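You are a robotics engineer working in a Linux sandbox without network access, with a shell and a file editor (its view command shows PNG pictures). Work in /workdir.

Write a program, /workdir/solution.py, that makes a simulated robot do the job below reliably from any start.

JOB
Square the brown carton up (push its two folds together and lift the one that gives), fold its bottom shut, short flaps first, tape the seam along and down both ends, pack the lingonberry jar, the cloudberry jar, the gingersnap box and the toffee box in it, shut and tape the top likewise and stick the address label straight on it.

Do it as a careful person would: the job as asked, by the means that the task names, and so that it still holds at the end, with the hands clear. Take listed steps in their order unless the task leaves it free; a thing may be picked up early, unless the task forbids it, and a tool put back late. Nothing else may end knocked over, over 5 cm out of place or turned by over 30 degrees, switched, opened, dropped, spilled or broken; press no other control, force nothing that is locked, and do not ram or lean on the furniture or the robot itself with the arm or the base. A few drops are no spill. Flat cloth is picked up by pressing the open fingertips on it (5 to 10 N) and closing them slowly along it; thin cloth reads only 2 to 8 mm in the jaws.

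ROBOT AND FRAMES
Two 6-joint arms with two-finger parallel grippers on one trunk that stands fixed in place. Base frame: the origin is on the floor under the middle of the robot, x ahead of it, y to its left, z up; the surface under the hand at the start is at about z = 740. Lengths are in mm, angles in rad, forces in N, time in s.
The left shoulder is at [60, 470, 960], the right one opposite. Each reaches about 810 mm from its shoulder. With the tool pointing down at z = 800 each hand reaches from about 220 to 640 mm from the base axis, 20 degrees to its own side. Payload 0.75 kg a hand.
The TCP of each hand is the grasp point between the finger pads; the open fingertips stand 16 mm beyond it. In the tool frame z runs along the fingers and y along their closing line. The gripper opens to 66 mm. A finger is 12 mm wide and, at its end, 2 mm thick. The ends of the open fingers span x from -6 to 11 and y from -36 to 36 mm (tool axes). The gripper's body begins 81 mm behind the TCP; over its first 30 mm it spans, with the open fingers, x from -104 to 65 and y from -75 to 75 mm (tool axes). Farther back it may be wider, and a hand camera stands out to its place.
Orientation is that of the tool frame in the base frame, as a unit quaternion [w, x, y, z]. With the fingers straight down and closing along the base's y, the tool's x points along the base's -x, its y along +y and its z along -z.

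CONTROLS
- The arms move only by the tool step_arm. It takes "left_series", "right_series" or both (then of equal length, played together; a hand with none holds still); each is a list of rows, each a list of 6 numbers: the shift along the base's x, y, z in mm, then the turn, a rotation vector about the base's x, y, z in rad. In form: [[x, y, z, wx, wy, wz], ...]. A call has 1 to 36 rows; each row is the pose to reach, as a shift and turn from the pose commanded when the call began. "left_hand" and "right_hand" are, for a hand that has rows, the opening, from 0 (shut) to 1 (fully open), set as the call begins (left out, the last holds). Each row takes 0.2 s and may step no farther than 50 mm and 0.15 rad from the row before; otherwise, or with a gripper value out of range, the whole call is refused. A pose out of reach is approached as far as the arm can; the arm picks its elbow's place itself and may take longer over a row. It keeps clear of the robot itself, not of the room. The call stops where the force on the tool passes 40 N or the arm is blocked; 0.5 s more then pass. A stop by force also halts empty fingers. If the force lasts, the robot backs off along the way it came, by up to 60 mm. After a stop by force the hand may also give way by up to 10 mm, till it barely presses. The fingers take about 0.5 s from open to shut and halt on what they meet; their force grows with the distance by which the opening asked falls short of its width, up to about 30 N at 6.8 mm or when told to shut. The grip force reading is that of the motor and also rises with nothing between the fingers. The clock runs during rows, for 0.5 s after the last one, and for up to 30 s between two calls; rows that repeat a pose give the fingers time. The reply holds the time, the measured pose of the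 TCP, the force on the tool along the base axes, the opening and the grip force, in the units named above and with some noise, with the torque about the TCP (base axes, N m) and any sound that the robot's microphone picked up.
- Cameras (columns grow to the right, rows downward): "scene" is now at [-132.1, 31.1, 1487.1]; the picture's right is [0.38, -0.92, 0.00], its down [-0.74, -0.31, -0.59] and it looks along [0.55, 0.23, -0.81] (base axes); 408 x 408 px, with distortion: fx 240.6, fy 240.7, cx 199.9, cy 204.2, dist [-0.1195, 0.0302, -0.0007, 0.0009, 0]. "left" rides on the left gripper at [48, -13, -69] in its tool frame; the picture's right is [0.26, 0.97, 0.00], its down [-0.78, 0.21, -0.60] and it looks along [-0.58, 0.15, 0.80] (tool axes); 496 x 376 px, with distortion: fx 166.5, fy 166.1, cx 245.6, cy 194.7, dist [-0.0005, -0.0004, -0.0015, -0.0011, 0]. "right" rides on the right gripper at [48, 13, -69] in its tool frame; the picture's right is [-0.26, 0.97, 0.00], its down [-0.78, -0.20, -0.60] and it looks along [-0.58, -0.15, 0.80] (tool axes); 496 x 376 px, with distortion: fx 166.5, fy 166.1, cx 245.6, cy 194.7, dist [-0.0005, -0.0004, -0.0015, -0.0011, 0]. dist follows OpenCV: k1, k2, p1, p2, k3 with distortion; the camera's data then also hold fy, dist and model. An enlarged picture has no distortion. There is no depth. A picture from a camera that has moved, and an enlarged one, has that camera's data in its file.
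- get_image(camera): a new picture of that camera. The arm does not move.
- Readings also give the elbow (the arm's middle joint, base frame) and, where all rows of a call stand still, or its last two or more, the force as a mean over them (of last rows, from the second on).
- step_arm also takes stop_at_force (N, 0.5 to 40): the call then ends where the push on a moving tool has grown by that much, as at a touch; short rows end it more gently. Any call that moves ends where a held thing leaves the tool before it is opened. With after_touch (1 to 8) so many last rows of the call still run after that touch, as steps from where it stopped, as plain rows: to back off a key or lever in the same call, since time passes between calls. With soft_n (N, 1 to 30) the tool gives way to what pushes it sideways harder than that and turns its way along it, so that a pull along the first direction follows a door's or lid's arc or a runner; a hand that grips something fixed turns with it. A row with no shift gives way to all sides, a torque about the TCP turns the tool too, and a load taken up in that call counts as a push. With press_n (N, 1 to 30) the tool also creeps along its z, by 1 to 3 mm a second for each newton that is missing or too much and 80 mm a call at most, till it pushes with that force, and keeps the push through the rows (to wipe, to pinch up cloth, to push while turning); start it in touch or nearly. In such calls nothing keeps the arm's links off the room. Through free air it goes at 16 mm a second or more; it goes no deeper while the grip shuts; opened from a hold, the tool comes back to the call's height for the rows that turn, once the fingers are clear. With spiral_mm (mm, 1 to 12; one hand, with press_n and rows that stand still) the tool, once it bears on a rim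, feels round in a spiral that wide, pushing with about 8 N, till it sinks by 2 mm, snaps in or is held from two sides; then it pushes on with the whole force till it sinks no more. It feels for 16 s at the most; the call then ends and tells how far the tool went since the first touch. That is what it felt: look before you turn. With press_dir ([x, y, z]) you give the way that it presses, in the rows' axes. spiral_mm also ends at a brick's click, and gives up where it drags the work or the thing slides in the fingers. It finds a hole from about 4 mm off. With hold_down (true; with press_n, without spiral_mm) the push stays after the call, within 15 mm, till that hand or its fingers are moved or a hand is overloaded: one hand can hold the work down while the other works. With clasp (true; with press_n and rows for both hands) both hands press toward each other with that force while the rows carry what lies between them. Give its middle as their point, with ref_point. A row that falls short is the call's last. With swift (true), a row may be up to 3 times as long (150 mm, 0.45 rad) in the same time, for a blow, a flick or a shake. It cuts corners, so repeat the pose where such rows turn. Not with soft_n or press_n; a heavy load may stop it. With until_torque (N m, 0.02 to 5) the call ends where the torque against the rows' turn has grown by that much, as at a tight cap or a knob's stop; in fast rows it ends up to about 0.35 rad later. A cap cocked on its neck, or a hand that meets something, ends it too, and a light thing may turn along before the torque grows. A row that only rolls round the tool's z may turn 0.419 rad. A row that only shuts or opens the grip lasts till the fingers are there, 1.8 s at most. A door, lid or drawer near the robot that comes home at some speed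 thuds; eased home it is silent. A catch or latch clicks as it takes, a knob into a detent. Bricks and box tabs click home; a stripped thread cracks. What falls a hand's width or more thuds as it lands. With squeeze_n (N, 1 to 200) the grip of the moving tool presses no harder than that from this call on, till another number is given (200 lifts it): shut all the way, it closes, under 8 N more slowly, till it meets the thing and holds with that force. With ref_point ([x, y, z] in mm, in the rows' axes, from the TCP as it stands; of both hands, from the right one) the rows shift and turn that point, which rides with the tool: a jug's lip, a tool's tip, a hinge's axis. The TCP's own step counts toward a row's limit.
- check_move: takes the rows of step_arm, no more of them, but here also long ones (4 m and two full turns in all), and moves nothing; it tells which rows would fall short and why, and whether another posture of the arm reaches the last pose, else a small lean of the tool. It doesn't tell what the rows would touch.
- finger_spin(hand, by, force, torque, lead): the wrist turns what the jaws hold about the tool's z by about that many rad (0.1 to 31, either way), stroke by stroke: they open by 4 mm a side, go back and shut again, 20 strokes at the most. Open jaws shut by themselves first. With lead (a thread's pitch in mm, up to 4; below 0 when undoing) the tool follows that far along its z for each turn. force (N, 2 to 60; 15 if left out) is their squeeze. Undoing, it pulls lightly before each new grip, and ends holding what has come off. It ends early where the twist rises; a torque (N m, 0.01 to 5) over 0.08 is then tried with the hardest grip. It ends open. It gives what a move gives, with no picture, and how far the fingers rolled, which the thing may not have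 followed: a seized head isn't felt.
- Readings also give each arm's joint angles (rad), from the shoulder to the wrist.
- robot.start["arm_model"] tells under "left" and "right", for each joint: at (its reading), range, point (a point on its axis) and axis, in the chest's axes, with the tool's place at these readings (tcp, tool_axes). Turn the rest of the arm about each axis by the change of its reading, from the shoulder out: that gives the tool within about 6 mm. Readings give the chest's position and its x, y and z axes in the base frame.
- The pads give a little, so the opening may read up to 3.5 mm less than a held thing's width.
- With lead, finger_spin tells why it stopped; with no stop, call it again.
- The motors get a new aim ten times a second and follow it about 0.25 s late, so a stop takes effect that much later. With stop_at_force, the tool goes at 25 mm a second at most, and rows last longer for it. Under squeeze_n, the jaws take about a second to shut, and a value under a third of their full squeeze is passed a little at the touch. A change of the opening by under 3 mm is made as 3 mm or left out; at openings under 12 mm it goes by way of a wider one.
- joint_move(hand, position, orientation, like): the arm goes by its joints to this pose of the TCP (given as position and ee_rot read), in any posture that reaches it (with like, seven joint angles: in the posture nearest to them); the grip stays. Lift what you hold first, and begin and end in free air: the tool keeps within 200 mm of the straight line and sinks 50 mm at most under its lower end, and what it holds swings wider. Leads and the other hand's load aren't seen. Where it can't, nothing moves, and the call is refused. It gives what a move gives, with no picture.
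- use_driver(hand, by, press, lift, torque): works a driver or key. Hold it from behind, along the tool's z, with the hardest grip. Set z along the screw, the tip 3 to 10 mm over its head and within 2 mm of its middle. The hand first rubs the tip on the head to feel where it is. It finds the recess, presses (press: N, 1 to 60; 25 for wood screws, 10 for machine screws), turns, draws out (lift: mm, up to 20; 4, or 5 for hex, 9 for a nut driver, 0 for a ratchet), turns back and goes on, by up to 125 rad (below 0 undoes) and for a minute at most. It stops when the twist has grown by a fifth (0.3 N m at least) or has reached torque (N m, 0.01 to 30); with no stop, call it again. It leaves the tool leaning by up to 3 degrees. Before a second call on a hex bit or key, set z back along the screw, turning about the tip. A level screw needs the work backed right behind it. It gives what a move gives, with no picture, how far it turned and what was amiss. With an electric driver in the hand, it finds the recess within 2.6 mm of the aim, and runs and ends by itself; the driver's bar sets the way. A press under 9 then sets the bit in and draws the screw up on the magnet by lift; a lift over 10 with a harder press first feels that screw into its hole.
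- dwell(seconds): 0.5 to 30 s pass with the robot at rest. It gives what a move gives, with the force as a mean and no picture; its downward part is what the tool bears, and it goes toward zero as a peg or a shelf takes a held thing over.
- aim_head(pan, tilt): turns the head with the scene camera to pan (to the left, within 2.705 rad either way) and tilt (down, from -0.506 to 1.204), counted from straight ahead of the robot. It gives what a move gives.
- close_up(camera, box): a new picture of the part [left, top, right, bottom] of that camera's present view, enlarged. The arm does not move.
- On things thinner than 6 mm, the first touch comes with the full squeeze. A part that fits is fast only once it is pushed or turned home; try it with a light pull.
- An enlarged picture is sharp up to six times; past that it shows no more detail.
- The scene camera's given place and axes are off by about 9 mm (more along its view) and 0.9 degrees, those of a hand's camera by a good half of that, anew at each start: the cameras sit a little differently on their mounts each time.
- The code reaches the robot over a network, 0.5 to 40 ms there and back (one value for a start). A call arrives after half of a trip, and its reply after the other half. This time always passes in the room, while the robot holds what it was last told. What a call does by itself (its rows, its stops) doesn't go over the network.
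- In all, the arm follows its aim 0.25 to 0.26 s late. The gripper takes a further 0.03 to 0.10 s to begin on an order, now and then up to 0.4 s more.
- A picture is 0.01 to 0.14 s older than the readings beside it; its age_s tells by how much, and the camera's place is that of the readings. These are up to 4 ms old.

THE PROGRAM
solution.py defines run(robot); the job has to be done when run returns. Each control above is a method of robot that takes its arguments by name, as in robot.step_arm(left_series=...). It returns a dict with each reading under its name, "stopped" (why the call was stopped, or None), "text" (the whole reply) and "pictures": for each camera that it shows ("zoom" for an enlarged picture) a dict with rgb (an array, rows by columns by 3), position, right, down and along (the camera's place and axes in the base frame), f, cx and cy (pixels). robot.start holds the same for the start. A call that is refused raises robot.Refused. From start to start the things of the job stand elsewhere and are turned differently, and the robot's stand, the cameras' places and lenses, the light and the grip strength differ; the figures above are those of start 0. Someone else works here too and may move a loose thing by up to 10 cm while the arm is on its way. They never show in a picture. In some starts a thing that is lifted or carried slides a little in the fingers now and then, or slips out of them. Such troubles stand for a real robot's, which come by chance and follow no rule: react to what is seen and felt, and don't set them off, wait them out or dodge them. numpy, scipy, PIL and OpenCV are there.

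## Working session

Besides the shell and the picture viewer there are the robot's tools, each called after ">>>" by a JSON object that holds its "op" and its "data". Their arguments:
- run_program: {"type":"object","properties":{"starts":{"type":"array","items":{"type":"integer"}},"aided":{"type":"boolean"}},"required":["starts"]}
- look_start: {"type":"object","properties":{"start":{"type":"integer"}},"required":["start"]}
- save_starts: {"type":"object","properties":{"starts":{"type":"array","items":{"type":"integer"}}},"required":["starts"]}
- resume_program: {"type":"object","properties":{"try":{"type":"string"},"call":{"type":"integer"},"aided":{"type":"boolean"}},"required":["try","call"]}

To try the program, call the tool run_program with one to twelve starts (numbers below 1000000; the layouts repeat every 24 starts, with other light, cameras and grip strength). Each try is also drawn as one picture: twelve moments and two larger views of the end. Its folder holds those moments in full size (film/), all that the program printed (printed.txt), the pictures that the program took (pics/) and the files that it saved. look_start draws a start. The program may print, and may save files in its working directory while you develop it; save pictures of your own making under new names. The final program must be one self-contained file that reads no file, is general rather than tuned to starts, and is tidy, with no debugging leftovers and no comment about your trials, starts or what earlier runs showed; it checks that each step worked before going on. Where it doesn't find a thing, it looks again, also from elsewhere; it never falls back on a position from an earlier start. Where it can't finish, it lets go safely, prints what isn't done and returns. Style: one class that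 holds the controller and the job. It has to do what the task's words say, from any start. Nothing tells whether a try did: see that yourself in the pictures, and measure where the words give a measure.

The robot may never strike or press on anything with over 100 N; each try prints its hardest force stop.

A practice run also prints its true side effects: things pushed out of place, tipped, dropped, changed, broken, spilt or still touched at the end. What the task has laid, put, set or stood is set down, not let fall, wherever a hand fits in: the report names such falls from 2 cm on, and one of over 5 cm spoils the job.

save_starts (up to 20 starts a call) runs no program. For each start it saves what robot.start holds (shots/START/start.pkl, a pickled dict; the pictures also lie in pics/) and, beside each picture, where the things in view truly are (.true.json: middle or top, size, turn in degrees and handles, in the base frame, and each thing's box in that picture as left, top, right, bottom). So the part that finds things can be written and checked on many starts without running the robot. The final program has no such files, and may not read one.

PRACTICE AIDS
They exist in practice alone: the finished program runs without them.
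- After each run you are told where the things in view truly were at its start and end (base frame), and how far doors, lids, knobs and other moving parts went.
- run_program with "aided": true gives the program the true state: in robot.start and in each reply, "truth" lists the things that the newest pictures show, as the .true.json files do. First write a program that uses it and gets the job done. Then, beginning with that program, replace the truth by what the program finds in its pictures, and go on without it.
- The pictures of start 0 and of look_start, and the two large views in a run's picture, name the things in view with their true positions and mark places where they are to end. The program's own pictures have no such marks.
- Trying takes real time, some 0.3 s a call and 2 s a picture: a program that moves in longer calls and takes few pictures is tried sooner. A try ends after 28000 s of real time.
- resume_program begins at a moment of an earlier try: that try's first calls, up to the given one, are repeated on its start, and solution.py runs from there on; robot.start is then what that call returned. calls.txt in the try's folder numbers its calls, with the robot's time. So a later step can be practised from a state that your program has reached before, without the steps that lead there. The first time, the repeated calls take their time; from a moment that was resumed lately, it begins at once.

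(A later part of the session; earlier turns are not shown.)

```bash
cd /workdir/dev; cat c5_job.py
```

```text
class Job:
    # ----------------------------------------------------------------- steps

    def set_carton(self, carton):
        self.carton = carton
        self.world['carton'] = carton_boxes(carton)

    def pick(self, what, ways, grips, touch=(), without=(), **options):
        """The way with the most room for a step: its key, its paths and the postures in which it begins."""
        grips = grips if isinstance(grips, dict) else dict.fromkeys(HANDS, grips)
        room, key, paths, tracks = self.choose(ways, self.obstacles('carton', *without), list(touch), openings=grips, **options)
        print(what, key, round(room))
        if room < -8:
            raise Failed(f'there is no room to {what}')
        return key, paths, {h: t[0] for h, t in tracks.items()}

    def begin(self, starts, opening):
        """Bring hands to where a step begins; a hand that has no part in it waits aside."""
        self.park(*[h for h in HANDS if h not in starts])
        self.travel(starts, dict.fromkeys(starts, opening))

    def work(self, poses, **options):
        """Follow poses that are given in the carton's floor frame."""
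        return self.follow(on_floor(self.carton, poses), **options)

    def spot(self, hand, point):
        """Where a point of the tool is in the carton's floor frame."""
        return relative(self.carton['floor'], within(self.pose(hand), (vec(*point), np.eye(3))))[0]

    def rise(self, hands, by, **options):
        return self.follow({h: [raised(self.aimed(h), by)] for h in hands}, **{'stride': 12, **options})

    def drag(self, goal):
        _, paths, starts = self.pick('drag the carton', self.drag_ways(self.carton, goal), 66)
        self.begin(starts, 66)
        level = self.touch_down({h: relative(self.carton['floor'], path[1]) for h, path in paths.items()}); print('   level', *np.round(list(level.values()), 1))
        self.follow({h: [raised(pose, level[h] - 1.5) for pose in path[2:]] for h, path in paths.items()}, stride=7, press_n=8, press_dir=[0, 0, -1])
        self.rise(paths, 65)
        for hand in paths:
            self.take_in(hand, 1.0)
        self.set_carton(goal)
        self.park(*paths)
        self.see_carton()

    def touch_down(self, poses):
        """Lower the hands to about these poses, till they bear on something; gives how far each then is above its pose."""
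        def pressing(hand):
            return vec(-self.lag(hand)[2] / 1.6, self.reading[hand + '_ft_force'][2] / 9)

        self.work([lifted(poses, 22)])
        self.work([lifted(poses, 7)], stride=4, rest=1)
        free, loose = {h: pressing(h) for h in poses}, list(poses)
        for height in np.arange(5.5, -14, -1.5):
            self.work([{h: raised(poses[h], height) for h in loose}], rest=1)
            loose = [h for h in loose if (pressing(h) - free[h]).max() < 1]
            if not loose:
                return {h: self.pose(h)[0][2] - TABLE - poses[h][0][2] for h in poses}
        raise Failed('a hand finds nothing to bear on')

    def lift_fold(self, shove, keys, height):
        """Push the flat carton's folds together, the right one at this height, and lift it."""
        def at(lean, squeeze, sink=2.5):
            return {h: raised(self.at_fold(h, lean, squeeze, shove, *keys[h]), level[h] - sink * (h == 'left')) for h in HANDS}

        def rep(tag):
            p = [self.spot(h, TOE) for h in HANDS]
            self.picture('scene'); T=self.truth
            print('  ', tag, p[0][::2], p[1][::2], '%.1f' % self.reach_across(), 'F', *[round((self.carton['floor'][1].T @ self.reading[h + '_ft_force'])[0]) for h in HANDS], T['left wall']['now'], 'fold z %.0f' % (8.4 + (T['back wall']['centre'][2] - 750.5) * 1.42))
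        level = dict.fromkeys(HANDS, 0.0)
        down = {h: raised(pose, -(pose[0] + pose[1] @ HEEL)[2]) for h, pose in at(2, -12).items()}
        level = self.touch_down(down); print('   level', *np.round(list(level.values()), 1))
        lean = math.degrees((height - 2) / 140)
        self.work([at(lean, -12)], stride=1)
        pressed, flat = 0.0, None
        for squeeze in range(5, 56, 3):
            self.work([at(lean + 0.24 * max(0.0, pressed - 5), squeeze)], stride=4, rest=1)
            pressed = self.reach_across() - 340 + squeeze
            if pressed > 8:
                flat = flat or self.reach_across()
                if self.reach_across() < flat - 3:
                    break
                if pressed > 40 or max(np.linalg.norm(self.reading[h + '_ft_force']) for h in HANDS) > 31:
                    self.call('dwell', seconds=3); rep('dwell')
                    break
        self.work([at(22, 0.7 * squeeze), at(35, 0.35 * squeeze)], stride=6); rep('up'); self.record('up', self.carton['frame'][0])
        if self.mock() or self.truth['left wall']['now'] > 15:
            self.work([at(48, 4), at(60, 2, 0)], stride=6)
            return True
        self.work([at(22, 0.6 * squeeze), at(lean + 1, 6)], stride=6)
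        self.work([at(lean, -12)], stride=5)
        self.rise(HANDS, 60)
        return False

    def make_room(self):
        """Drag the flat carton to where it can be squared up; gives how far to shove it then."""
        room, found = self.squaring_place(self.carton)
        if found is None:
            raise Failed('there is no room to square the carton up')
        place, shove = found
        print('squaring place', round(room), place['floor'][0], yaw_of(place['floor']), shove)
        for _ in range(3):
            if place is self.carton or self.room_for(self.square_ways(self.carton, shove), 0, -np.inf) > min(room - 3, 5):
                break
            self.drag(place)
        return shove

    def square_up(self):
        for height in (6.5, 7.5, 5.5, 6.5, 8.5):
            shove = self.make_room() if self.carton['lean'] < 12 else 0
            keys, paths, starts = self.pick('square the carton up', self.square_ways(self.carton, shove), 0)
            self.begin(starts, 0)
            if self.carton['lean'] >= 12:
                self.touch_down({'left': raised(relative(self.carton['floor'], paths['left'][1]), -1)})
                self.follow({'right': paths['right'][1:2]})
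                self.bend_over(shove, keys, self.carton['lean'])
            elif self.lift_fold(shove, keys, height):
                self.bend_over(shove, keys, 60)
            self.park(*HANDS)
            self.see_carton()
            if self.carton['lean'] > 74:
                return
        raise Failed('the carton does not stay square')

    def bend_over(self, shove, keys, lean):
        """Take the carton well past square, so that it is about square when it has sprung back."""
        def at(*leans):
            return [{h: self.at_fold(h, a, 2 * (a < 85), shove, *keys[h]) for h in HANDS} for a in leans]

        self.work(at(*[a for a in (20, 35, 48, 60, 70, 80, 88, 95, 102, 110, 120) if a > min(lean, 119)]), stride=6)
        for lean in (130, 138, 146):
            went = self.work(at(lean), stride=6)
            if not went or max(np.linalg.norm(self.reading[h + '_ft_force']) for h in HANDS) > 31:
                break
        self.probe('over'); print('   over', lean, *[np.round(self.reading[h + '_ft_force']) for h in HANDS])
        self.work(at(lean - 12, 110, 100, 89), stride=8)
        self.work([{h: (p + vec(SIDE[h] * 14, 0, 6), r) for h, (p, r) in at(88)[0].items()}])
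        self.set_carton(squared(self.carton, shove))

    def carry(self, goal):
        _, paths, starts = self.pick('carry the carton', self.pinch_ways(self.carton, goal), 30)
        (hand, path), = paths.items()
        self.begin(starts, 30)
        self.settle(hand)
        self.follow({hand: path[1:2]}, stride=8)
        self.grip({hand: 0})
        self.follow({hand: path[2:-2]}, stride=15)
        self.follow({hand: path[-2:-1]}, stride=4)
        self.grip({hand: 30})
        self.follow({hand: path[-1:]}, stride=12)
        self.set_carton(goal)
        self.park(hand)
        self.see_carton()

    def stand_up(self, top):
        room, goal = self.working_place(top)
        print('working place', round(room), goal['floor'][0], yaw_of(goal['floor']))
        if min(self.foot_room(self.carton, carried(self.carton, goal['frame'], 12)[1:]),
               self.room_for(self.pinch_ways(self.carton, goal), 30, 0)) < 6:
            self.carry(self.standing_place(self.carton, top)[1])
        self.carry(goal)

    def fold_short_flaps(self):
        top = self.carton['top']
        keys, _, starts = self.pick('fold the short flaps', self.short_flap_ways(self.carton), 66)

        def at(*angles):
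            return [{h: self.at_short_flap(h, top, a, *keys[h]) for h in HANDS} for a in angles]

        self.begin(starts, 66)
        self.work(at(-25))
        self.work(at(*range(-15, 121, 15)), stride=10)
        self.work(at(135, 145, 155, 163) if top == BOTTOM_UP else at(135, 144), stride=4)
        self.call('dwell', seconds=4)
        self.work(at(125, 105, 80, 50), stride=12)
        self.rise(HANDS, 50)
        self.carton['upper'][[1, 3]] = 90
        self.see_carton()

    def fold_long_flaps(self):
        top, flaps = self.carton['top'], carton_panels(self.carton)
        (first, side, *key), paths, starts = self.pick('fold a long flap', self.first_flap_ways(self.carton), 40, carton_boxes(self.carton, *SIDES))
        second = OTHER[first]
        self.travel(starts, {first: 0, second: 66})
        self.follow({h: p[1:2] for h, p in paths.items()}, stride=10); self.probe('held')
        self.follow({first: paths[first][2:]}, stride=8)
        self.follow({second: paths[second][:1]}, stride=12)
        self.carton['upper'][1 + side] = 90
        self.set_carton(self.carton)
        self.world['arm'] = self.arm_boxes(first, self.aim[first])
        _, path, starts = self.pick('fold the other long flap', self.long_flap_ways(self.carton, second, -side), 0)
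        del self.world['arm']
        paths.update(path)
        self.travel(starts, {second: 0})
        self.follow({second: paths[second][1:]}, stride=8)
        self.call('dwell', seconds=3)
        self.follow({h: [p[-2], p[-4], raised(p[-5], 10), raised(p[-5], 50)] for h, p in paths.items()}, stride=12)
        self.carton['upper'][[0, 2]] = 50
        self.set_carton(self.carton)
        self.park(*HANDS)
        self.see_carton()

    def splay(self):
        top = self.carton['top']
        keys, _, starts = self.pick('bend the long flaps out', self.splay_ways(self.carton), 0)

        def at(*angles):
            return [{h: self.at_long_flap(h, top, a, 55, *keys[h], True) for h in HANDS} for a in angles]

        self.begin(starts, 0)
        self.work(at(20, *range(0, -111, -22)), stride=8)
        self.call('dwell', seconds=4)
        self.work(at(-85, -60, -35), stride=10)
        self.rise(HANDS, 60)
        self.set_carton({**self.carton, 'upper': SPLAYED.copy()})
        self.park(*HANDS)
        self.see_carton()

    def take_gun(self):
        self.see_gun()
        self.gun_home = getattr(self, 'gun_home', self.things['gun'])
        _, paths, starts = self.pick('take the tape gun', self.gun_ways(self.things['gun']), 45, without=('gun',), bends={'right': 1}, enough=5)
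        path = paths['right']
        self.begin(starts, 45)
        self.follow({'right': [raised(path[1], 35)]})
        self.settle('right')
        self.follow({'right': path[1:2]}, stride=10)
        self.grip({'right': 0}, 5)
        del self.world['gun']
        self.follow({'right': path[2:-1]}, stride=10, swing=0.06)
        self.grasp, self.held['right'] = GUN_GRASP, placed(GUN_GRASP, GUN)
        self.opening['right'] = 22
        self.follow({'right': path[-1:]}, stride=12)

    def put_gun_back(self):
        self.see_grasp()
        grasp, held = self.grasp, self.held['right']
        self.grasp, self.held['right'] = None, []
        ways = ((key, {'right': paths['right'][::-1]}) for key, paths in self.gun_ways(self.gun_home, grasp))
        _, paths, starts = self.pick('put the tape gun back', ways, 45, bends={'right': 1}, enough=5)
        self.grasp, self.held['right'] = grasp, held
        path = paths['right']
        self.travel(starts, pace=0.6)
        self.see_grasp()
        self.follow({'right': path[1:2]}, stride=10)
        self.grasp, self.held['right'] = None, []
        self.follow({'right': path[2:-1]}, stride=8, swing=0.06)
        self.grip({'right': 45}, 4)
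        self.follow({'right': path[-1:]}, stride=12)
        self.set_thing('gun', self.gun_home)
        self.park('right')
        self.see_gun()

    def roller(self):
        """The roller's middle in the carton's floor frame, as the arm's readings have it."""
        return relative(self.carton['floor'], within(within(self.pose('right'), self.grasp), (ROLLER, np.eye(3))))[0]

    def guide(self, *stations, **options):
        """Take the roller through stations (way, lean, off), and note how far it strays from the seam."""
        self.work([{'right': self.at_seam(self.grasp, self.carton['top'], *s, y=self.steer)} for s in stations], **options)
        self.steer = np.clip(self.steer - 0.8 * self.roller()[1], -16, 16)

    def stick(self, way, lean):
        """Press the roller on till the tape is heard to take; gives the depth of the push."""
        self.guide((way, lean, 8), stride=10, rest=1)
        middle, normal = outline(self.carton['top'], way)
        for off in np.arange(0, -30, -3):
            self.guide((way, lean, off), stride=3, rest=1)
            push = (self.roller() - middle) @ normal - off
            if 'rip' in self.heard() or push > 16:
                print('   stick', off, round(push, 1), self.heard())
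                return off - 2
        raise Failed('the tape does not take')

    def hold_down(self, hold, clear):
        top = self.carton['top']
        above = within(self.carton['floor'], self.on_top(top, clear + 20, *hold))
        self.travel({'left': self.posture('left', above)}, {'left': 66})
        self.work([{'left': self.on_top(top, z, *hold)} for z in (clear, -24)], stride=9)

    def let_go(self):
        self.rise(['left'], 50, stride=9)
        self.set_carton({**self.carton, 'upper': np.full(4, 90.0)})
        self.park('left')

    def tape(self):
        shut = {**self.carton, 'upper': np.full(4, 90.0)}
        (lean, hold), _, starts = self.pick('tape the right end', self.first_end_ways(shut, self.grasp), {'left': 66, 'right': 22},
                                            carton_boxes(shut), bends=TAPING)
        self.travel({'right': starts['right']}, pace=0.6)
        self.hold_down(hold, 45)
        self.see_carton()
        self.see_grasp()
        self.steer = 0.0
        off = self.stick(FIRST, lean); self.gun_rep('stuck')
        self.guide((122, lean, off), stride=6)
        self.guide((122, lean, 12), (110, 0.7 * lean, 18), (90, -15, 18), stride=8)
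        off = self.stick(90, -15); self.gun_rep('top')
        for way in (60, 25):
            self.guide((way, -5, off), stride=8)
        self.let_go()
        for way in (-15, -55, -98):
            self.guide((way, 15, off), stride=8)
        self.see_carton()
        room, lean, hold = self.last_end_way(self.carton, self.grasp, self.obstacles('carton'))
        print('last end', room, lean, hold)
        self.steer = 0.0
        self.guide((-98, 20, 11), (-111, 35, 12), (-125, lean, 12), (LAST + 12, lean, 12), stride=7)
        self.hold_down(hold, 10); self.dump('held%d' % self.carton['top'])
        off = self.stick(LAST + 12, lean); self.gun_rep('stuck')
        self.guide((LAST, lean, off), stride=6); self.gun_rep('down')
        self.guide((LAST, lean, 16), stride=5)
        self.let_go()
        self.rise(['right'], 150, stride=10)

    def fold_flaps(self):
        self.fold_short_flaps()
        self.fold_long_flaps()

    def tape_end(self):
        self.take_gun()
        self.tape(); self.dump('taped%d' % self.carton['top'])
        self.put_gun_back()
        self.see_carton()

    def roll_over(self):
        room, goal = self.lying_place(self.carton)
        keys, paths, starts = self.pick('turn the carton over', self.roll_over_ways(self.carton, goal), 32)
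        self.begin(starts, 32)
        self.follow({h: p[1:2] for h, p in paths.items()})
        self.settle(*HANDS)
        self.follow({h: p[2:3] for h, p in paths.items()}, stride=4)
        self.follow({h: p[2:3] for h, p in paths.items()}, rest=4, clasp=True, press_n=8)
        clasped = self.reach_across()
        for k in range(3, len(paths['left']) - 2):
            went = self.follow({h: p[k:k + 1] for h, p in paths.items()}, stride=8, swing=0.06, clasp=True, press_n=8)
            if not went or self.reach_across() < clasped - 5:
                print('   clasp lost', k)
                break
        across = unit(self.pose('right')[0] - self.pose('left')[0])
        self.follow({h: [(self.aimed(h)[0] + SIDE[h] * 34 * across, self.aimed(h)[1])] for h in HANDS}, stride=6)
        for hand in HANDS:
            self.resync(hand)
        self.rise(HANDS, 50)
        self.set_carton(goal)
        self.park(*HANDS)
        self.see_carton()

    def reach_across(self):
        return np.linalg.norm(self.spot('left', TOE) - self.spot('right', TOE))

    def take_item(self, hand, name, dips):
        """Gives the dip at which the hand holds it."""
        room, dip, paths, tracks = self.item_room(hand, name, self.things[name], dips)
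        print('take', name, hand, dip, round(room))
        above, on = paths[hand]
        self.begin({hand: tracks[hand][0]}, min(66, SIZES[name][1] + 16))
        self.follow({hand: [raised(on, 35)]})
        self.settle(hand)
        self.follow({hand: [on]}, stride=8)
        self.grip({hand: 0}, 6, squeeze_n=20 if 'jar' in name else 9)
        self.opening[hand] = SIZES[name][1]
        del self.world[name]
        self.follow({hand: [above]}, stride=10); print('   w', self.width(hand))
        self.held[hand] = placed(relative(self.item_grasp(name, dip), (np.zeros(3), np.eye(3))), [block(-SIZES[name] / 2, SIZES[name] / 2)])
        return dip

    def set_item(self, hand, name, frame, path, start):
        self.travel({hand: start}, pace=0.8)
        self.follow({hand: path[1:-1] + [raised(path[-1], 12)]}, stride=12)
        self.settle(hand)
        self.follow({hand: path[-1:]}, stride=4)
        self.grip({hand: SIZES[name][1] + 10}, 4, squeeze_n=200)
        self.held[hand] = []
        self.follow({hand: path[-2::-1]}, stride=10)
        self.things[name] = frame[0], rz(yaw_of(frame))
        self.world[name] = item_boxes(name, self.things[name])

    def pack(self):
        for name in ITEMS:
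            self.see_items()
            room, (dip, frame), paths, tracks = self.packing_way(name)
            print('pack', name, dip, round(room))
            if self.item_room('right', name, self.things[name], [dip])[0] < 5:
                room, place, dips = self.passing_place(name, dip)
                print('pass', round(room), place[0], yaw_of(place), dips)
                dips = [self.item_room('left', name, place, dips)[1]]
                self.take_item('left', name, dips)
                _, _, way, track = self.item_room('left', name, place, dips)
                self.set_item('left', name, place, way['left'], track['left'][0])
                self.park('left')
                self.see_items()
            self.take_item('right', name, [dip])
            self.set_item('right', name, frame, paths['right'], tracks['right'][0])
            self.park('right')
            self.see_carton(); self.see_items(name)

    def label(self):
        self.see_label()
        key, paths, starts = self.pick('take the label', self.peel_ways(self.things['label']), 20, touch=self.world['label'] + self.world['carton'], without=('label',))
        path = paths['left']
        self.begin(starts, 20)
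        self.follow({'left': path[1:2]})
        self.settle('left')
        self.follow({'left': path[2:3]}, stride=6)
        self.grip({'left': 0}, 5); self.lab('pinched')
        self.follow({'left': path[3:]}, stride=6)
        y, free = -26, LABEL[1] - LABEL_PINCH
        self.travel({'left': self.posture('left', within(self.carton['floor'], self.over_top(key, y, 95, 0, 20)))}, pace=0.6)
        self.settle('left'); self.lab('over')
        self.dump('over')
        for angles in ((38, 32), (26, 20), (14, 8, 2)):
            self.work([{'left': self.over_top(key, y, free * sin(a), np.interp(a, (5, 30), (33 - key[1], 0)), free * (1 - cos(a)) - 2)} for a in angles], stride=5)
        skew, dip = self.pick('wipe the label', self.wipe_ways(y), 44, carton_boxes(self.carton))[0]

        def on(x, z=0.0):
            return {'right': raised(self.on_label(x, y, skew, dip), z)}

        self.travel({'right': self.posture('right', within(self.carton['floor'], on(30, 40)['right']))}, {'right': 44})
        self.work([on(30, 2), on(30, -7)], stride=6)
        self.grip({'left': 13})
        self.work([{'left': self.over_top(key, y, *s)} for s in ((3, 33 - key[1], -28), (12, 33 - key[1], -76), (-40, 33 - key[1], -76), (-40, 33 - key[1], -63))], stride=5)
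        self.lab('out')
        for opening in (44, 6):
            self.work([on(self.spot('right', HEEL)[0], 22), on(50, 22)], grips={'right': opening})
            self.work([on(50, 1)], stride=6)
            self.work([on(50, -2), on(-52, -2)], stride=6, press_n=5, press_dir=[0, 0, -1])
            self.rise(['right'], 25)
            self.take_in('right', 1.0)
        self.work([{'left': self.over_top(key, y, -30, 33 - key[1], -85)}])
        self.park(*HANDS); self.lab('end'); self.snap(self.carton['frame'][0] + 54 * UP, 300, 'end')
```

```bash
cd /workdir/dev; cat dev.py
```

```text
import pickle, time, json, os
np.set_printoptions(precision=1, suppress=True, linewidth=170)
TRACE=[]
class Dev:
    n=0
    def call(self,name,**k):
        self.n+=1
        r=super().call(name,**k)
        if not hasattr(self,'truth'): self.truth={}
        self.take_truth(r)
        if 'left_position' in r: TRACE.append(dict(n=self.n,name=name,t=r['time_s'],stop=r['stopped'],floor=getattr(self,'carton',{}).get('floor'),**{h:dict(q=self.joints(h),aim=self.aim[h].copy(),read=self.read_joints(h),slack=self.slack[h].copy(),trim=self.trim[h].copy(),err=self.joint_error[h].copy(),moved=h+'_series' in k,F=np.array(r[h+'_ft_force']),T=np.array(r[h+'_wrist_torque']),w=r[h+'_gripper_width']) for h in HANDS}))
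        if r.get('stopped'): print('STOP',self.n,r['stopped'][:90])
        for l in r['text'].split('\n'):
            if not l.startswith(('time_s','left_','right_','chest','head pan','left joints','right joints','picture','truth','taken','stops so far','stopped in')) and 'heard: rip' not in l and 'times; it has' not in l and l.strip() and name!='check_move' and not self.mock(): print('  >>',self.n,l[:200])
        return r
    def take_truth(self,r):
        if r.get('truth'):
            self.fresh=set()
            for t in r['truth']:
                if getattr(self,'gauge',None):
                    a,d=self.gauge; t=dict(t); f=lambda p:[round(float(v),1) for v in rz(a)@vec(*p)+d]
                    if 'centre' in t: t['centre']=f(t['centre'])
                    if 'yaw' in t: t['yaw']=round(t['yaw']+a,1)
                    if t.get('handles'): t['handles']=[f(h) for h in t['handles']]
                k=t['name'].replace('brown carton ','').replace('brown ',''); self.truth[k]=t; self.fresh.add(k)
    def free_way(self,hand,goal,*a):
        t=time.time(); w=super().free_way(hand,goal,*a)
        if getattr(self,'verbose',0) or time.time()-t>3: print('   way',hand,'%.1fs'%(time.time()-t),*[np.degrees(q).round().astype(int) for q in [self.aim[hand]]+w])
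        return w
    def show(self,*hs,tag=''):
        for h in hs:
            p,R=self.pose(h)
            print(self.n,tag,h[0],'p',p,'lag',self.lag(h),'rot',np.degrees(turn_of(self.aimed(h)[1]@R.T)),'F',np.round(self.reading[h+'_ft_force']),'w',self.width(h),self.reading[h+'_gripper_force'])
    def cs(self,tag=''):
        ab=lambda k:''.join(w[:2] if i==0 else w[0].upper() for i,w in enumerate(k.split()))
        c=self.truth.get('carton') if 'carton' in self.fresh else None
        print(self.n,tag,'%.0fs'%self.reading['time_s'],c and (c['centre'],c['yaw'],c['tilt']),' '.join('%s=%d'%(ab(k),t['now']) for k,t in sorted(self.truth.items()) if 'now' in t and k in self.fresh))
    def dump(self,name):
        pickle.dump({k:v for k,v in self.__dict__.items() if k not in('robot','reading','heard','ties','log')},open(name+'.pkl','wb')); print('saved',name,'at call',self.n)
    def snap(self,P,span=450,name=None):
        """scene close-up around a point"""
        if getattr(self,'head',None)!=tuple(self.reading['head pan, tilt']) or not hasattr(self,'ov'):
            self.ov=self.picture('scene'); self.head=tuple(self.reading['head pan, tilt'])
        v=self.corrected('scene',self.ov); u=project(v,P)[0]; r=span/2*v['f']/np.linalg.norm(P-v['position'])
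        u=np.clip(u,r+1,407-r)
        z=self.corrected('scene',self.enlarged('scene',(u[0]-r,u[1]-r,u[0]+r,u[1]+r)))
        if name: cv2.imwrite('s%03d_%s.png'%(self.n,name),z['rgb'][...,::-1])
        return z

tcp=lambda tip,R:(tip-16*R[:,2],R)
def gun(roller,travel,theta,dip=0,pinch=vec(-38,-18,-7)):
    t=rz(travel)[:,0]; c,s=math.cos(math.radians(theta)),math.sin(math.radians(theta))
    x=-c*UP-s*t; y=-c*t+s*UP; G=np.column_stack([x,y,np.cross(x,y)])
    return roller+G@(pinch-vec(141.5,-50.5,0)), G@ry(-dip)@DOWN
def gun_truth(b):
    g=b.truth['blue tape gun']
    if not g['handles']: return vec(0,0,0),np.eye(3)
    C=vec(*g['centre']); d=unit(vec(*g['handles'][0])-C); y=b.pose('right')[1][:,1]
    z=unit(np.cross(-d,y)); G=np.column_stack([-d,np.cross(z,-d),z])@rz(-math.degrees(math.atan2(18,94)))
    return C+G@vec(141.5,-50.5,0),G
def gun_show(b,tag=''):
    r,G=gun_truth(b); p,R=b.pose('right')
    print('    roller',r,'in hand',R.T@(r-p),'twist',np.degrees(turn_of(R.T@G@DOWN)),'qlag',(b.aim['right']-b.joints('right'))*1000,[ (k,v) for k,v in b.truth.items() if 'tape' in k and 'gun' not in k])
def at(point,R,local): return point-R@np.asarray(local,float),R
def cframe(b):
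    c=b.truth['carton']; O=vec(*c['centre'][:2],TABLE); Rc=rz(c['yaw']); return (lambda x,y,z:O+Rc@vec(x,y,z)),c['yaw']
def cpose(b):
    """carton axes (x along the long walls, y toward the top flaps, z from front wall to back wall) and the front wall's centre"""
    T=b.truth; c=vec(*T['carton']['centre']); g=lambda k:vec(*T[k]['centre'])
    return c
def flaps(b,tag=''):
    b.picture('scene'); b.cs(tag)
def sframe(b):
    """standing carton: W(x along, y across, z) about its middle"""
    c=b.truth['carton']; yaw=c['yaw']; t=b.truth['right wall']['now'] if 'right wall' in b.fresh else b.truth['left wall']['now']
    up=1 if c['centre'][2]>830 else -1
    O=vec(*c['centre'][:2],TABLE)+rz(yaw)@vec(70*math.cos(math.radians(t)),up*71.75,0)
    return (lambda x,y,z:O+rz(yaw)@vec(x,y,z)),yaw
def gun_grasp(b):
    b.picture('scene')
    if type(b.robot).__name__=='Mock': return getattr(b,'grasp',None) or (vec(-159,-31,111),ry(38.3)@DOWN)
    r,G=gun_truth(b); p,R=b.pose('right'); b.grasp=(R.T@(r-p),R.T@G); return b.grasp
def gun2(grasp,roller,travel,theta):
    t=rz(travel)[:,0]; c,s=math.cos(math.radians(theta)),math.sin(math.radians(theta))
    x=-c*UP-s*t; y=-c*t+s*UP; R=np.column_stack([x,y,np.cross(x,y)])@grasp[1].T
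    return roller-R@grasp[0],R
def gun_rel(b,W,yaw,tag=''):
    r,G=gun_truth(b); p,R=b.pose('right'); Y=rz(yaw); T=b.truth; g=Y.T@G
    print(b.n,tag,'roller',Y.T@(r-W(0,0,0)),'phi %.0f side %.0f skew %.0f'%(math.degrees(math.atan2(g[0,0],-g[2,0])),math.degrees(math.asin(g[2,2])),math.degrees(math.asin(g[0,2]))),'inhand',R.T@(r-p),'lag',b.lag('right'),'F',np.round(Y.T@b.reading['right_ft_force']),'w',b.width('right'),'| cart',T['carton']['centre'],T['carton']['yaw'],T['carton']['tilt'],[T[k+' bottom flap']['now'] for k in('front','back')],[(k,v) for k,v in T.items() if 'tape' in k and 'gun' not in k])

LEAF={0:(175,116,318,117),1:(241,96,385,83),2:(185,92,325,71),3:(218,71,362,50),4:(215,94,357,80),5:(216,85,357,86),6:(218,64,358,80),7:(234,104,378,84),8:(233,55,372,90),9:(215,87,357,89),10:(210,107,348,81),11:(184,105,322,122),12:(172,100,307,128),13:(255,103,395,77),14:(176,52,318,75),15:(217,113,355,96),16:(253,88,394,98),17:(215,107,355,103),18:(162,81,302,63),19:(166,85,306,104),20:(230,78,370,80),21:(250,52,395,53),22:(235,82,376,101),23:(172,65,312,78)}
class Truth:
    """perception stand-ins"""
    def note(s,name,score,frame):
        k={'label':'address label','gun':'blue tape gun','board':'preserve board'}.get(name,name); t=s.truth.get(k)
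        if 'jar' in k and t: t=min([s.truth[j] for j in ITEMS[2:]],key=lambda t:np.linalg.norm(frame[0]-t['centre']))
        if s.joint_error['left'].any() and score<0.55 and name!='board': print('  ',name[:8],'%.2f'%score,*([(frame[0]-t['centre'])[:2],'' if 'jar' in k else round(wrap(yaw_of(frame)-t['yaw'],180),1)] if t else [frame[0][:2]]),end='\n' if name==ITEMS[3] else ';')
    def set_gauge(s):
        P=[(s.things[n][0][:2],vec(*s.truth[k]['centre'][:2])) for n,k in (('carton','carton'),('label','address label'),('gun','blue tape gun'),('toffee box',)*2,('gingersnap box',)*2) if n in s.things and k in s.truth]
        A,Bq=map(np.array,zip(*P)); f=lambda x:(Bq@rz(x[0])[:2,:2].T+x[1:]-A).ravel()
        x=least_squares(f,np.zeros(3),loss='cauchy').x; s.gauge=(x[0],vec(*x[1:],0)); print('gauge',x,f(x)); s.picture('scene')
    def mock(s): return type(s.robot).__name__=='Mock'
    def true_world(s,i):
        T=s.truth; fr=lambda t:(vec(*t['centre']),rz(t['yaw']))
        s.set_thing('board',fr(T['preserve board'])); s.things['label']=fr(T['address label'])
        s.things.update({k:fr(T[k]) for k in ITEMS})
        for k in ITEMS: s.world[k]=item_boxes(k,s.things[k])
        if 'address label' in T: s.world['label']=placed(fr(T['address label']),[block((-60,-35,-75),(60,85,0)),block((-38,-57,-2),(38,0,0))])
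        s.things['gun']=fr(T['blue tape gun']); s.world['gun']=placed(s.things['gun'],GUN)
        u=LEAF[i]; p,q=vec(900-3*u[1],700-3*u[0],TABLE),vec(900-3*u[3],700-3*u[2],TABLE)
        s.world['leaflet']=placed(((p+q)/2,rz(bearing(q-p))@rx(-15)),[block((-215,0,0),(215,20,280))])
    def true_carton(s):
        T=s.truth; c=T['carton']; yaw=c['yaw']; x,y,z=c['centre']
        t=[T[k]['now'] for k in('right wall','left wall') if k in s.fresh] or [T.get('left wall',{'now':88})['now']]; t=t[0]
        now=lambda k,e:T.get('%s %s flap'%(k,e),{'now':0})['now']
        if c['tilt']<45: return lying_carton(x,y,yaw,t)
        if c['tilt']>135:
            o=vec(x,y,0)+rz(yaw)@vec(70*cos(t),0,0); k=lying_carton(*(o-rz(yaw)@vec(70*cos(t),0,0))[:2],yaw,t,True); k['upper']=vec(*[now(a,'top') for a in('back','right','front','left')]); return k
        up=1 if z>830 else -1; o=vec(x,y,0)+rz(yaw)@vec(70*cos(t),up*71.75,0)
        if up>0: return standing_carton(o[0],o[1],yaw,BOTTOM_UP,[now(a,'bottom') for a in('front','right','back','left')],t)
        return standing_carton(o[0],o[1],yaw,UPRIGHT,[now(a,'top') for a in('back','right','front','left')],180-t)
    def record(s,tag,P,span=430,**more):
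        z=s.snap(P,span,tag); s.picture('scene') if 0 else 0
        if not s.mock(): pickle.dump(dict(tag=tag,view=z,**more,things=dict(s.things),held=dict(s.held),wood=s.wood,truth={k:dict(v) for k,v in s.truth.items()},fresh=set(s.fresh),prior=getattr(s,'carton',None),q={h:s.joints(h) for h in HANDS},open={h:s.width(h) for h in HANDS},grasp=s.grasp,world=dict(s.world)),open('d%03d_%s.pkl'%(s.n,tag),'wb'))
    def probe(s,tag):
        s.picture('scene'); s.record(tag,s.carton['frame'][0]); s.cs(tag); print('    lag',s.lag('left'),s.lag('right'))
    def see_items(s,name=None):
        s.picture('scene')
        if s.mock(): return
        fr=set(s.fresh); s.record('items',s.things[name or ITEMS[0]][0],300); s.fresh=fr
        for k in ITEMS:
            if k in s.fresh: t=s.truth[k]; s.things[k]=vec(*t['centre']),rz(t['yaw']); s.world[k]=item_boxes(k,s.things[k])
        if name: print('   in carton',name,name in s.fresh,relative(s.carton['floor'],s.things[name])[0],round(yaw_of(relative(s.carton['floor'],s.things[name]))),s.truth[name]['tilt'])
    def see_carton(s):
        s.picture('scene')
        if s.mock(): s.set_carton(getattr(s,'carton',None) or s.true_carton()); return
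        fr=set(s.fresh); c=s.true_carton(); s.record('carton',c['frame'][0]); s.fresh=fr; s.set_carton(c); print(s.n,'%.0fs carton'%s.reading['time_s'],c['floor'][0][:2],round(bearing(c['floor'][1][:,0])),'tilt',s.truth['carton']['tilt'],'lean',c['lean'],c['upper'])
    def see_label(s):
        s.picture('scene'); t=s.truth['address label']; s.things['label']=vec(*t['centre']),rz(t['yaw'])
    def lab(s,tag):
        s.picture('scene'); t=s.truth['address label']; p=s.pose('left'); s.snap(vec(*t['centre']),240,tag)
        print(s.n,tag,'label' in ' '.join(s.fresh),'in hand',relative(p,(vec(*t['centre']),np.eye(3)))[0],'on carton',relative(s.carton['floor'],(vec(*t['centre']),np.eye(3)))[0],'yaw',round(t['yaw']-yaw_of(s.carton['floor'])),t['tilt'],'lag',s.lag('left'),'w',s.width('left'))
    def see_gun(s):
        s.picture('scene'); g=s.truth['blue tape gun']; s.record('gun',vec(*g['centre'])); s.things['gun']=vec(*g['centre']),rz(g['yaw']); s.world['gun']=placed(s.things['gun'],GUN); print(s.n,'gun',g['centre'],g['yaw'],g['tilt'])
    def true_grasp(s):
        s.picture('scene')
        if s.mock(): return GUN_GRASP
        g=s.truth['blue tape gun']; C=vec(*g['centre']); d=unit(vec(*g['handles'][0])-C); p,R=s.pose('right'); y=R@GUN_GRASP[1][:,1]
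        z=unit(np.cross(-d,y)); G=np.column_stack([-d,np.cross(z,-d),z])@rz(-math.degrees(math.atan2(18,94)))
        return relative((p,R),(C,G))
    def see_grasp(s):
        g=s.true_grasp()
        if not s.mock():
            v=s.corrected('right',s.picture('right')); s.record('grasp',within(s.pose('right'),g)[0],400,hand=v,true=g); s.picture('scene')
        s.grasp=g; s.held['right']=placed(s.grasp,GUN); s.show_grasp(s.grasp)
    def show_grasp(s,g,tag=''):
        print(s.n,tag,'grasp: roller',g[0]+g[1]@ROLLER,'turn',np.degrees(turn_of(g[1]@GUN_GRASP[1].T)),'q',np.degrees(s.joints('right')).round(),'w',s.width('right'))
    def gun_rep(s,tag):
        g=s.true_grasp(); fl=s.carton['floor']; loc=lambda pose,g:relative(fl,within(within(pose,g),(ROLLER,np.eye(3))))
        t,r,a=loc(s.pose('right'),g),loc(s.pose('right'),s.grasp),loc(s.aimed('right'),s.grasp); c=s.carton if s.mock() else s.true_carton()
        print(s.n,tag,'aim',a[0],'read',r[0],'true',t[0],'phi %.0f side %.0f'%(math.degrees(math.atan2(t[1][0,0],-t[1][2,0])),math.degrees(math.asin(t[1][2,2]))),'| cart',relative(fl,c['floor'])[0][:2],round(bearing(c['floor'][1][:,0])),s.truth['carton']['tilt'],c['upper'][[0,2]])
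        s.log=getattr(s,'log',[])+[dict(tag=tag,aim=s.aim['right'].copy(),sent=s.sent['right'].copy(),read=s.read_joints('right'),err=s.joint_error['right'],slack=s.slack['right'].copy(),g=g,grasp=s.grasp,floor=fl,top=s.carton['top'],F=s.reading['right_ft_force'],T=s.reading['right_wrist_torque'])]
LAYC= {0: [434.0, 280.0], 1: [506.0, 215.0], 2: [508.0, 156.0], 3: [518.0, 107.0], 4: [507.0, 249.0], 5: [534.0, 130.0], 6: [517.0, 141.0], 7: [467.0, 62.0], 8: [518.0, 76.0], 9: [484.0, 130.0], 10: [458.0, 92.0], 11: [427.0, 140.0], 12: [446.0, 340.0], 13: [504.0, 106.0], 14: [529.0, 271.0], 15: [519.0, 170.0], 16: [474.0, 16.0], 17: [446.0, 111.0], 18: [515.0, 246.0], 19: [467.0, 262.0], 20: [537.0, 179.0], 21: [592.0, 36.0], 22: [520.0, 124.0], 23: [497.0, 199.0]}
def layout_of(b): return min(LAYC,key=lambda i:np.hypot(*(vec(*LAYC[i])-b.truth['address label']['centre'][:2])))
def quiet(f):
    def run(robot):
        import contextlib,traceback,sys
        if type(robot).__name__=='Mock': return f(robot)
        out=sys.stdout
        with open('log.txt','w',buffering=1) as o, contextlib.redirect_stdout(o):
            try: f(robot); print('END')
            except Exception as e:
                tb=traceback.extract_tb(e.__traceback__); print('EXC',repr(e),[(t.name,t.lineno) for t in tb][-5:])
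        pickle.dump(TRACE,open('trace.pkl','wb'))
        print(''.join(open('log.txt').readlines()[-1:]))
    return run
```

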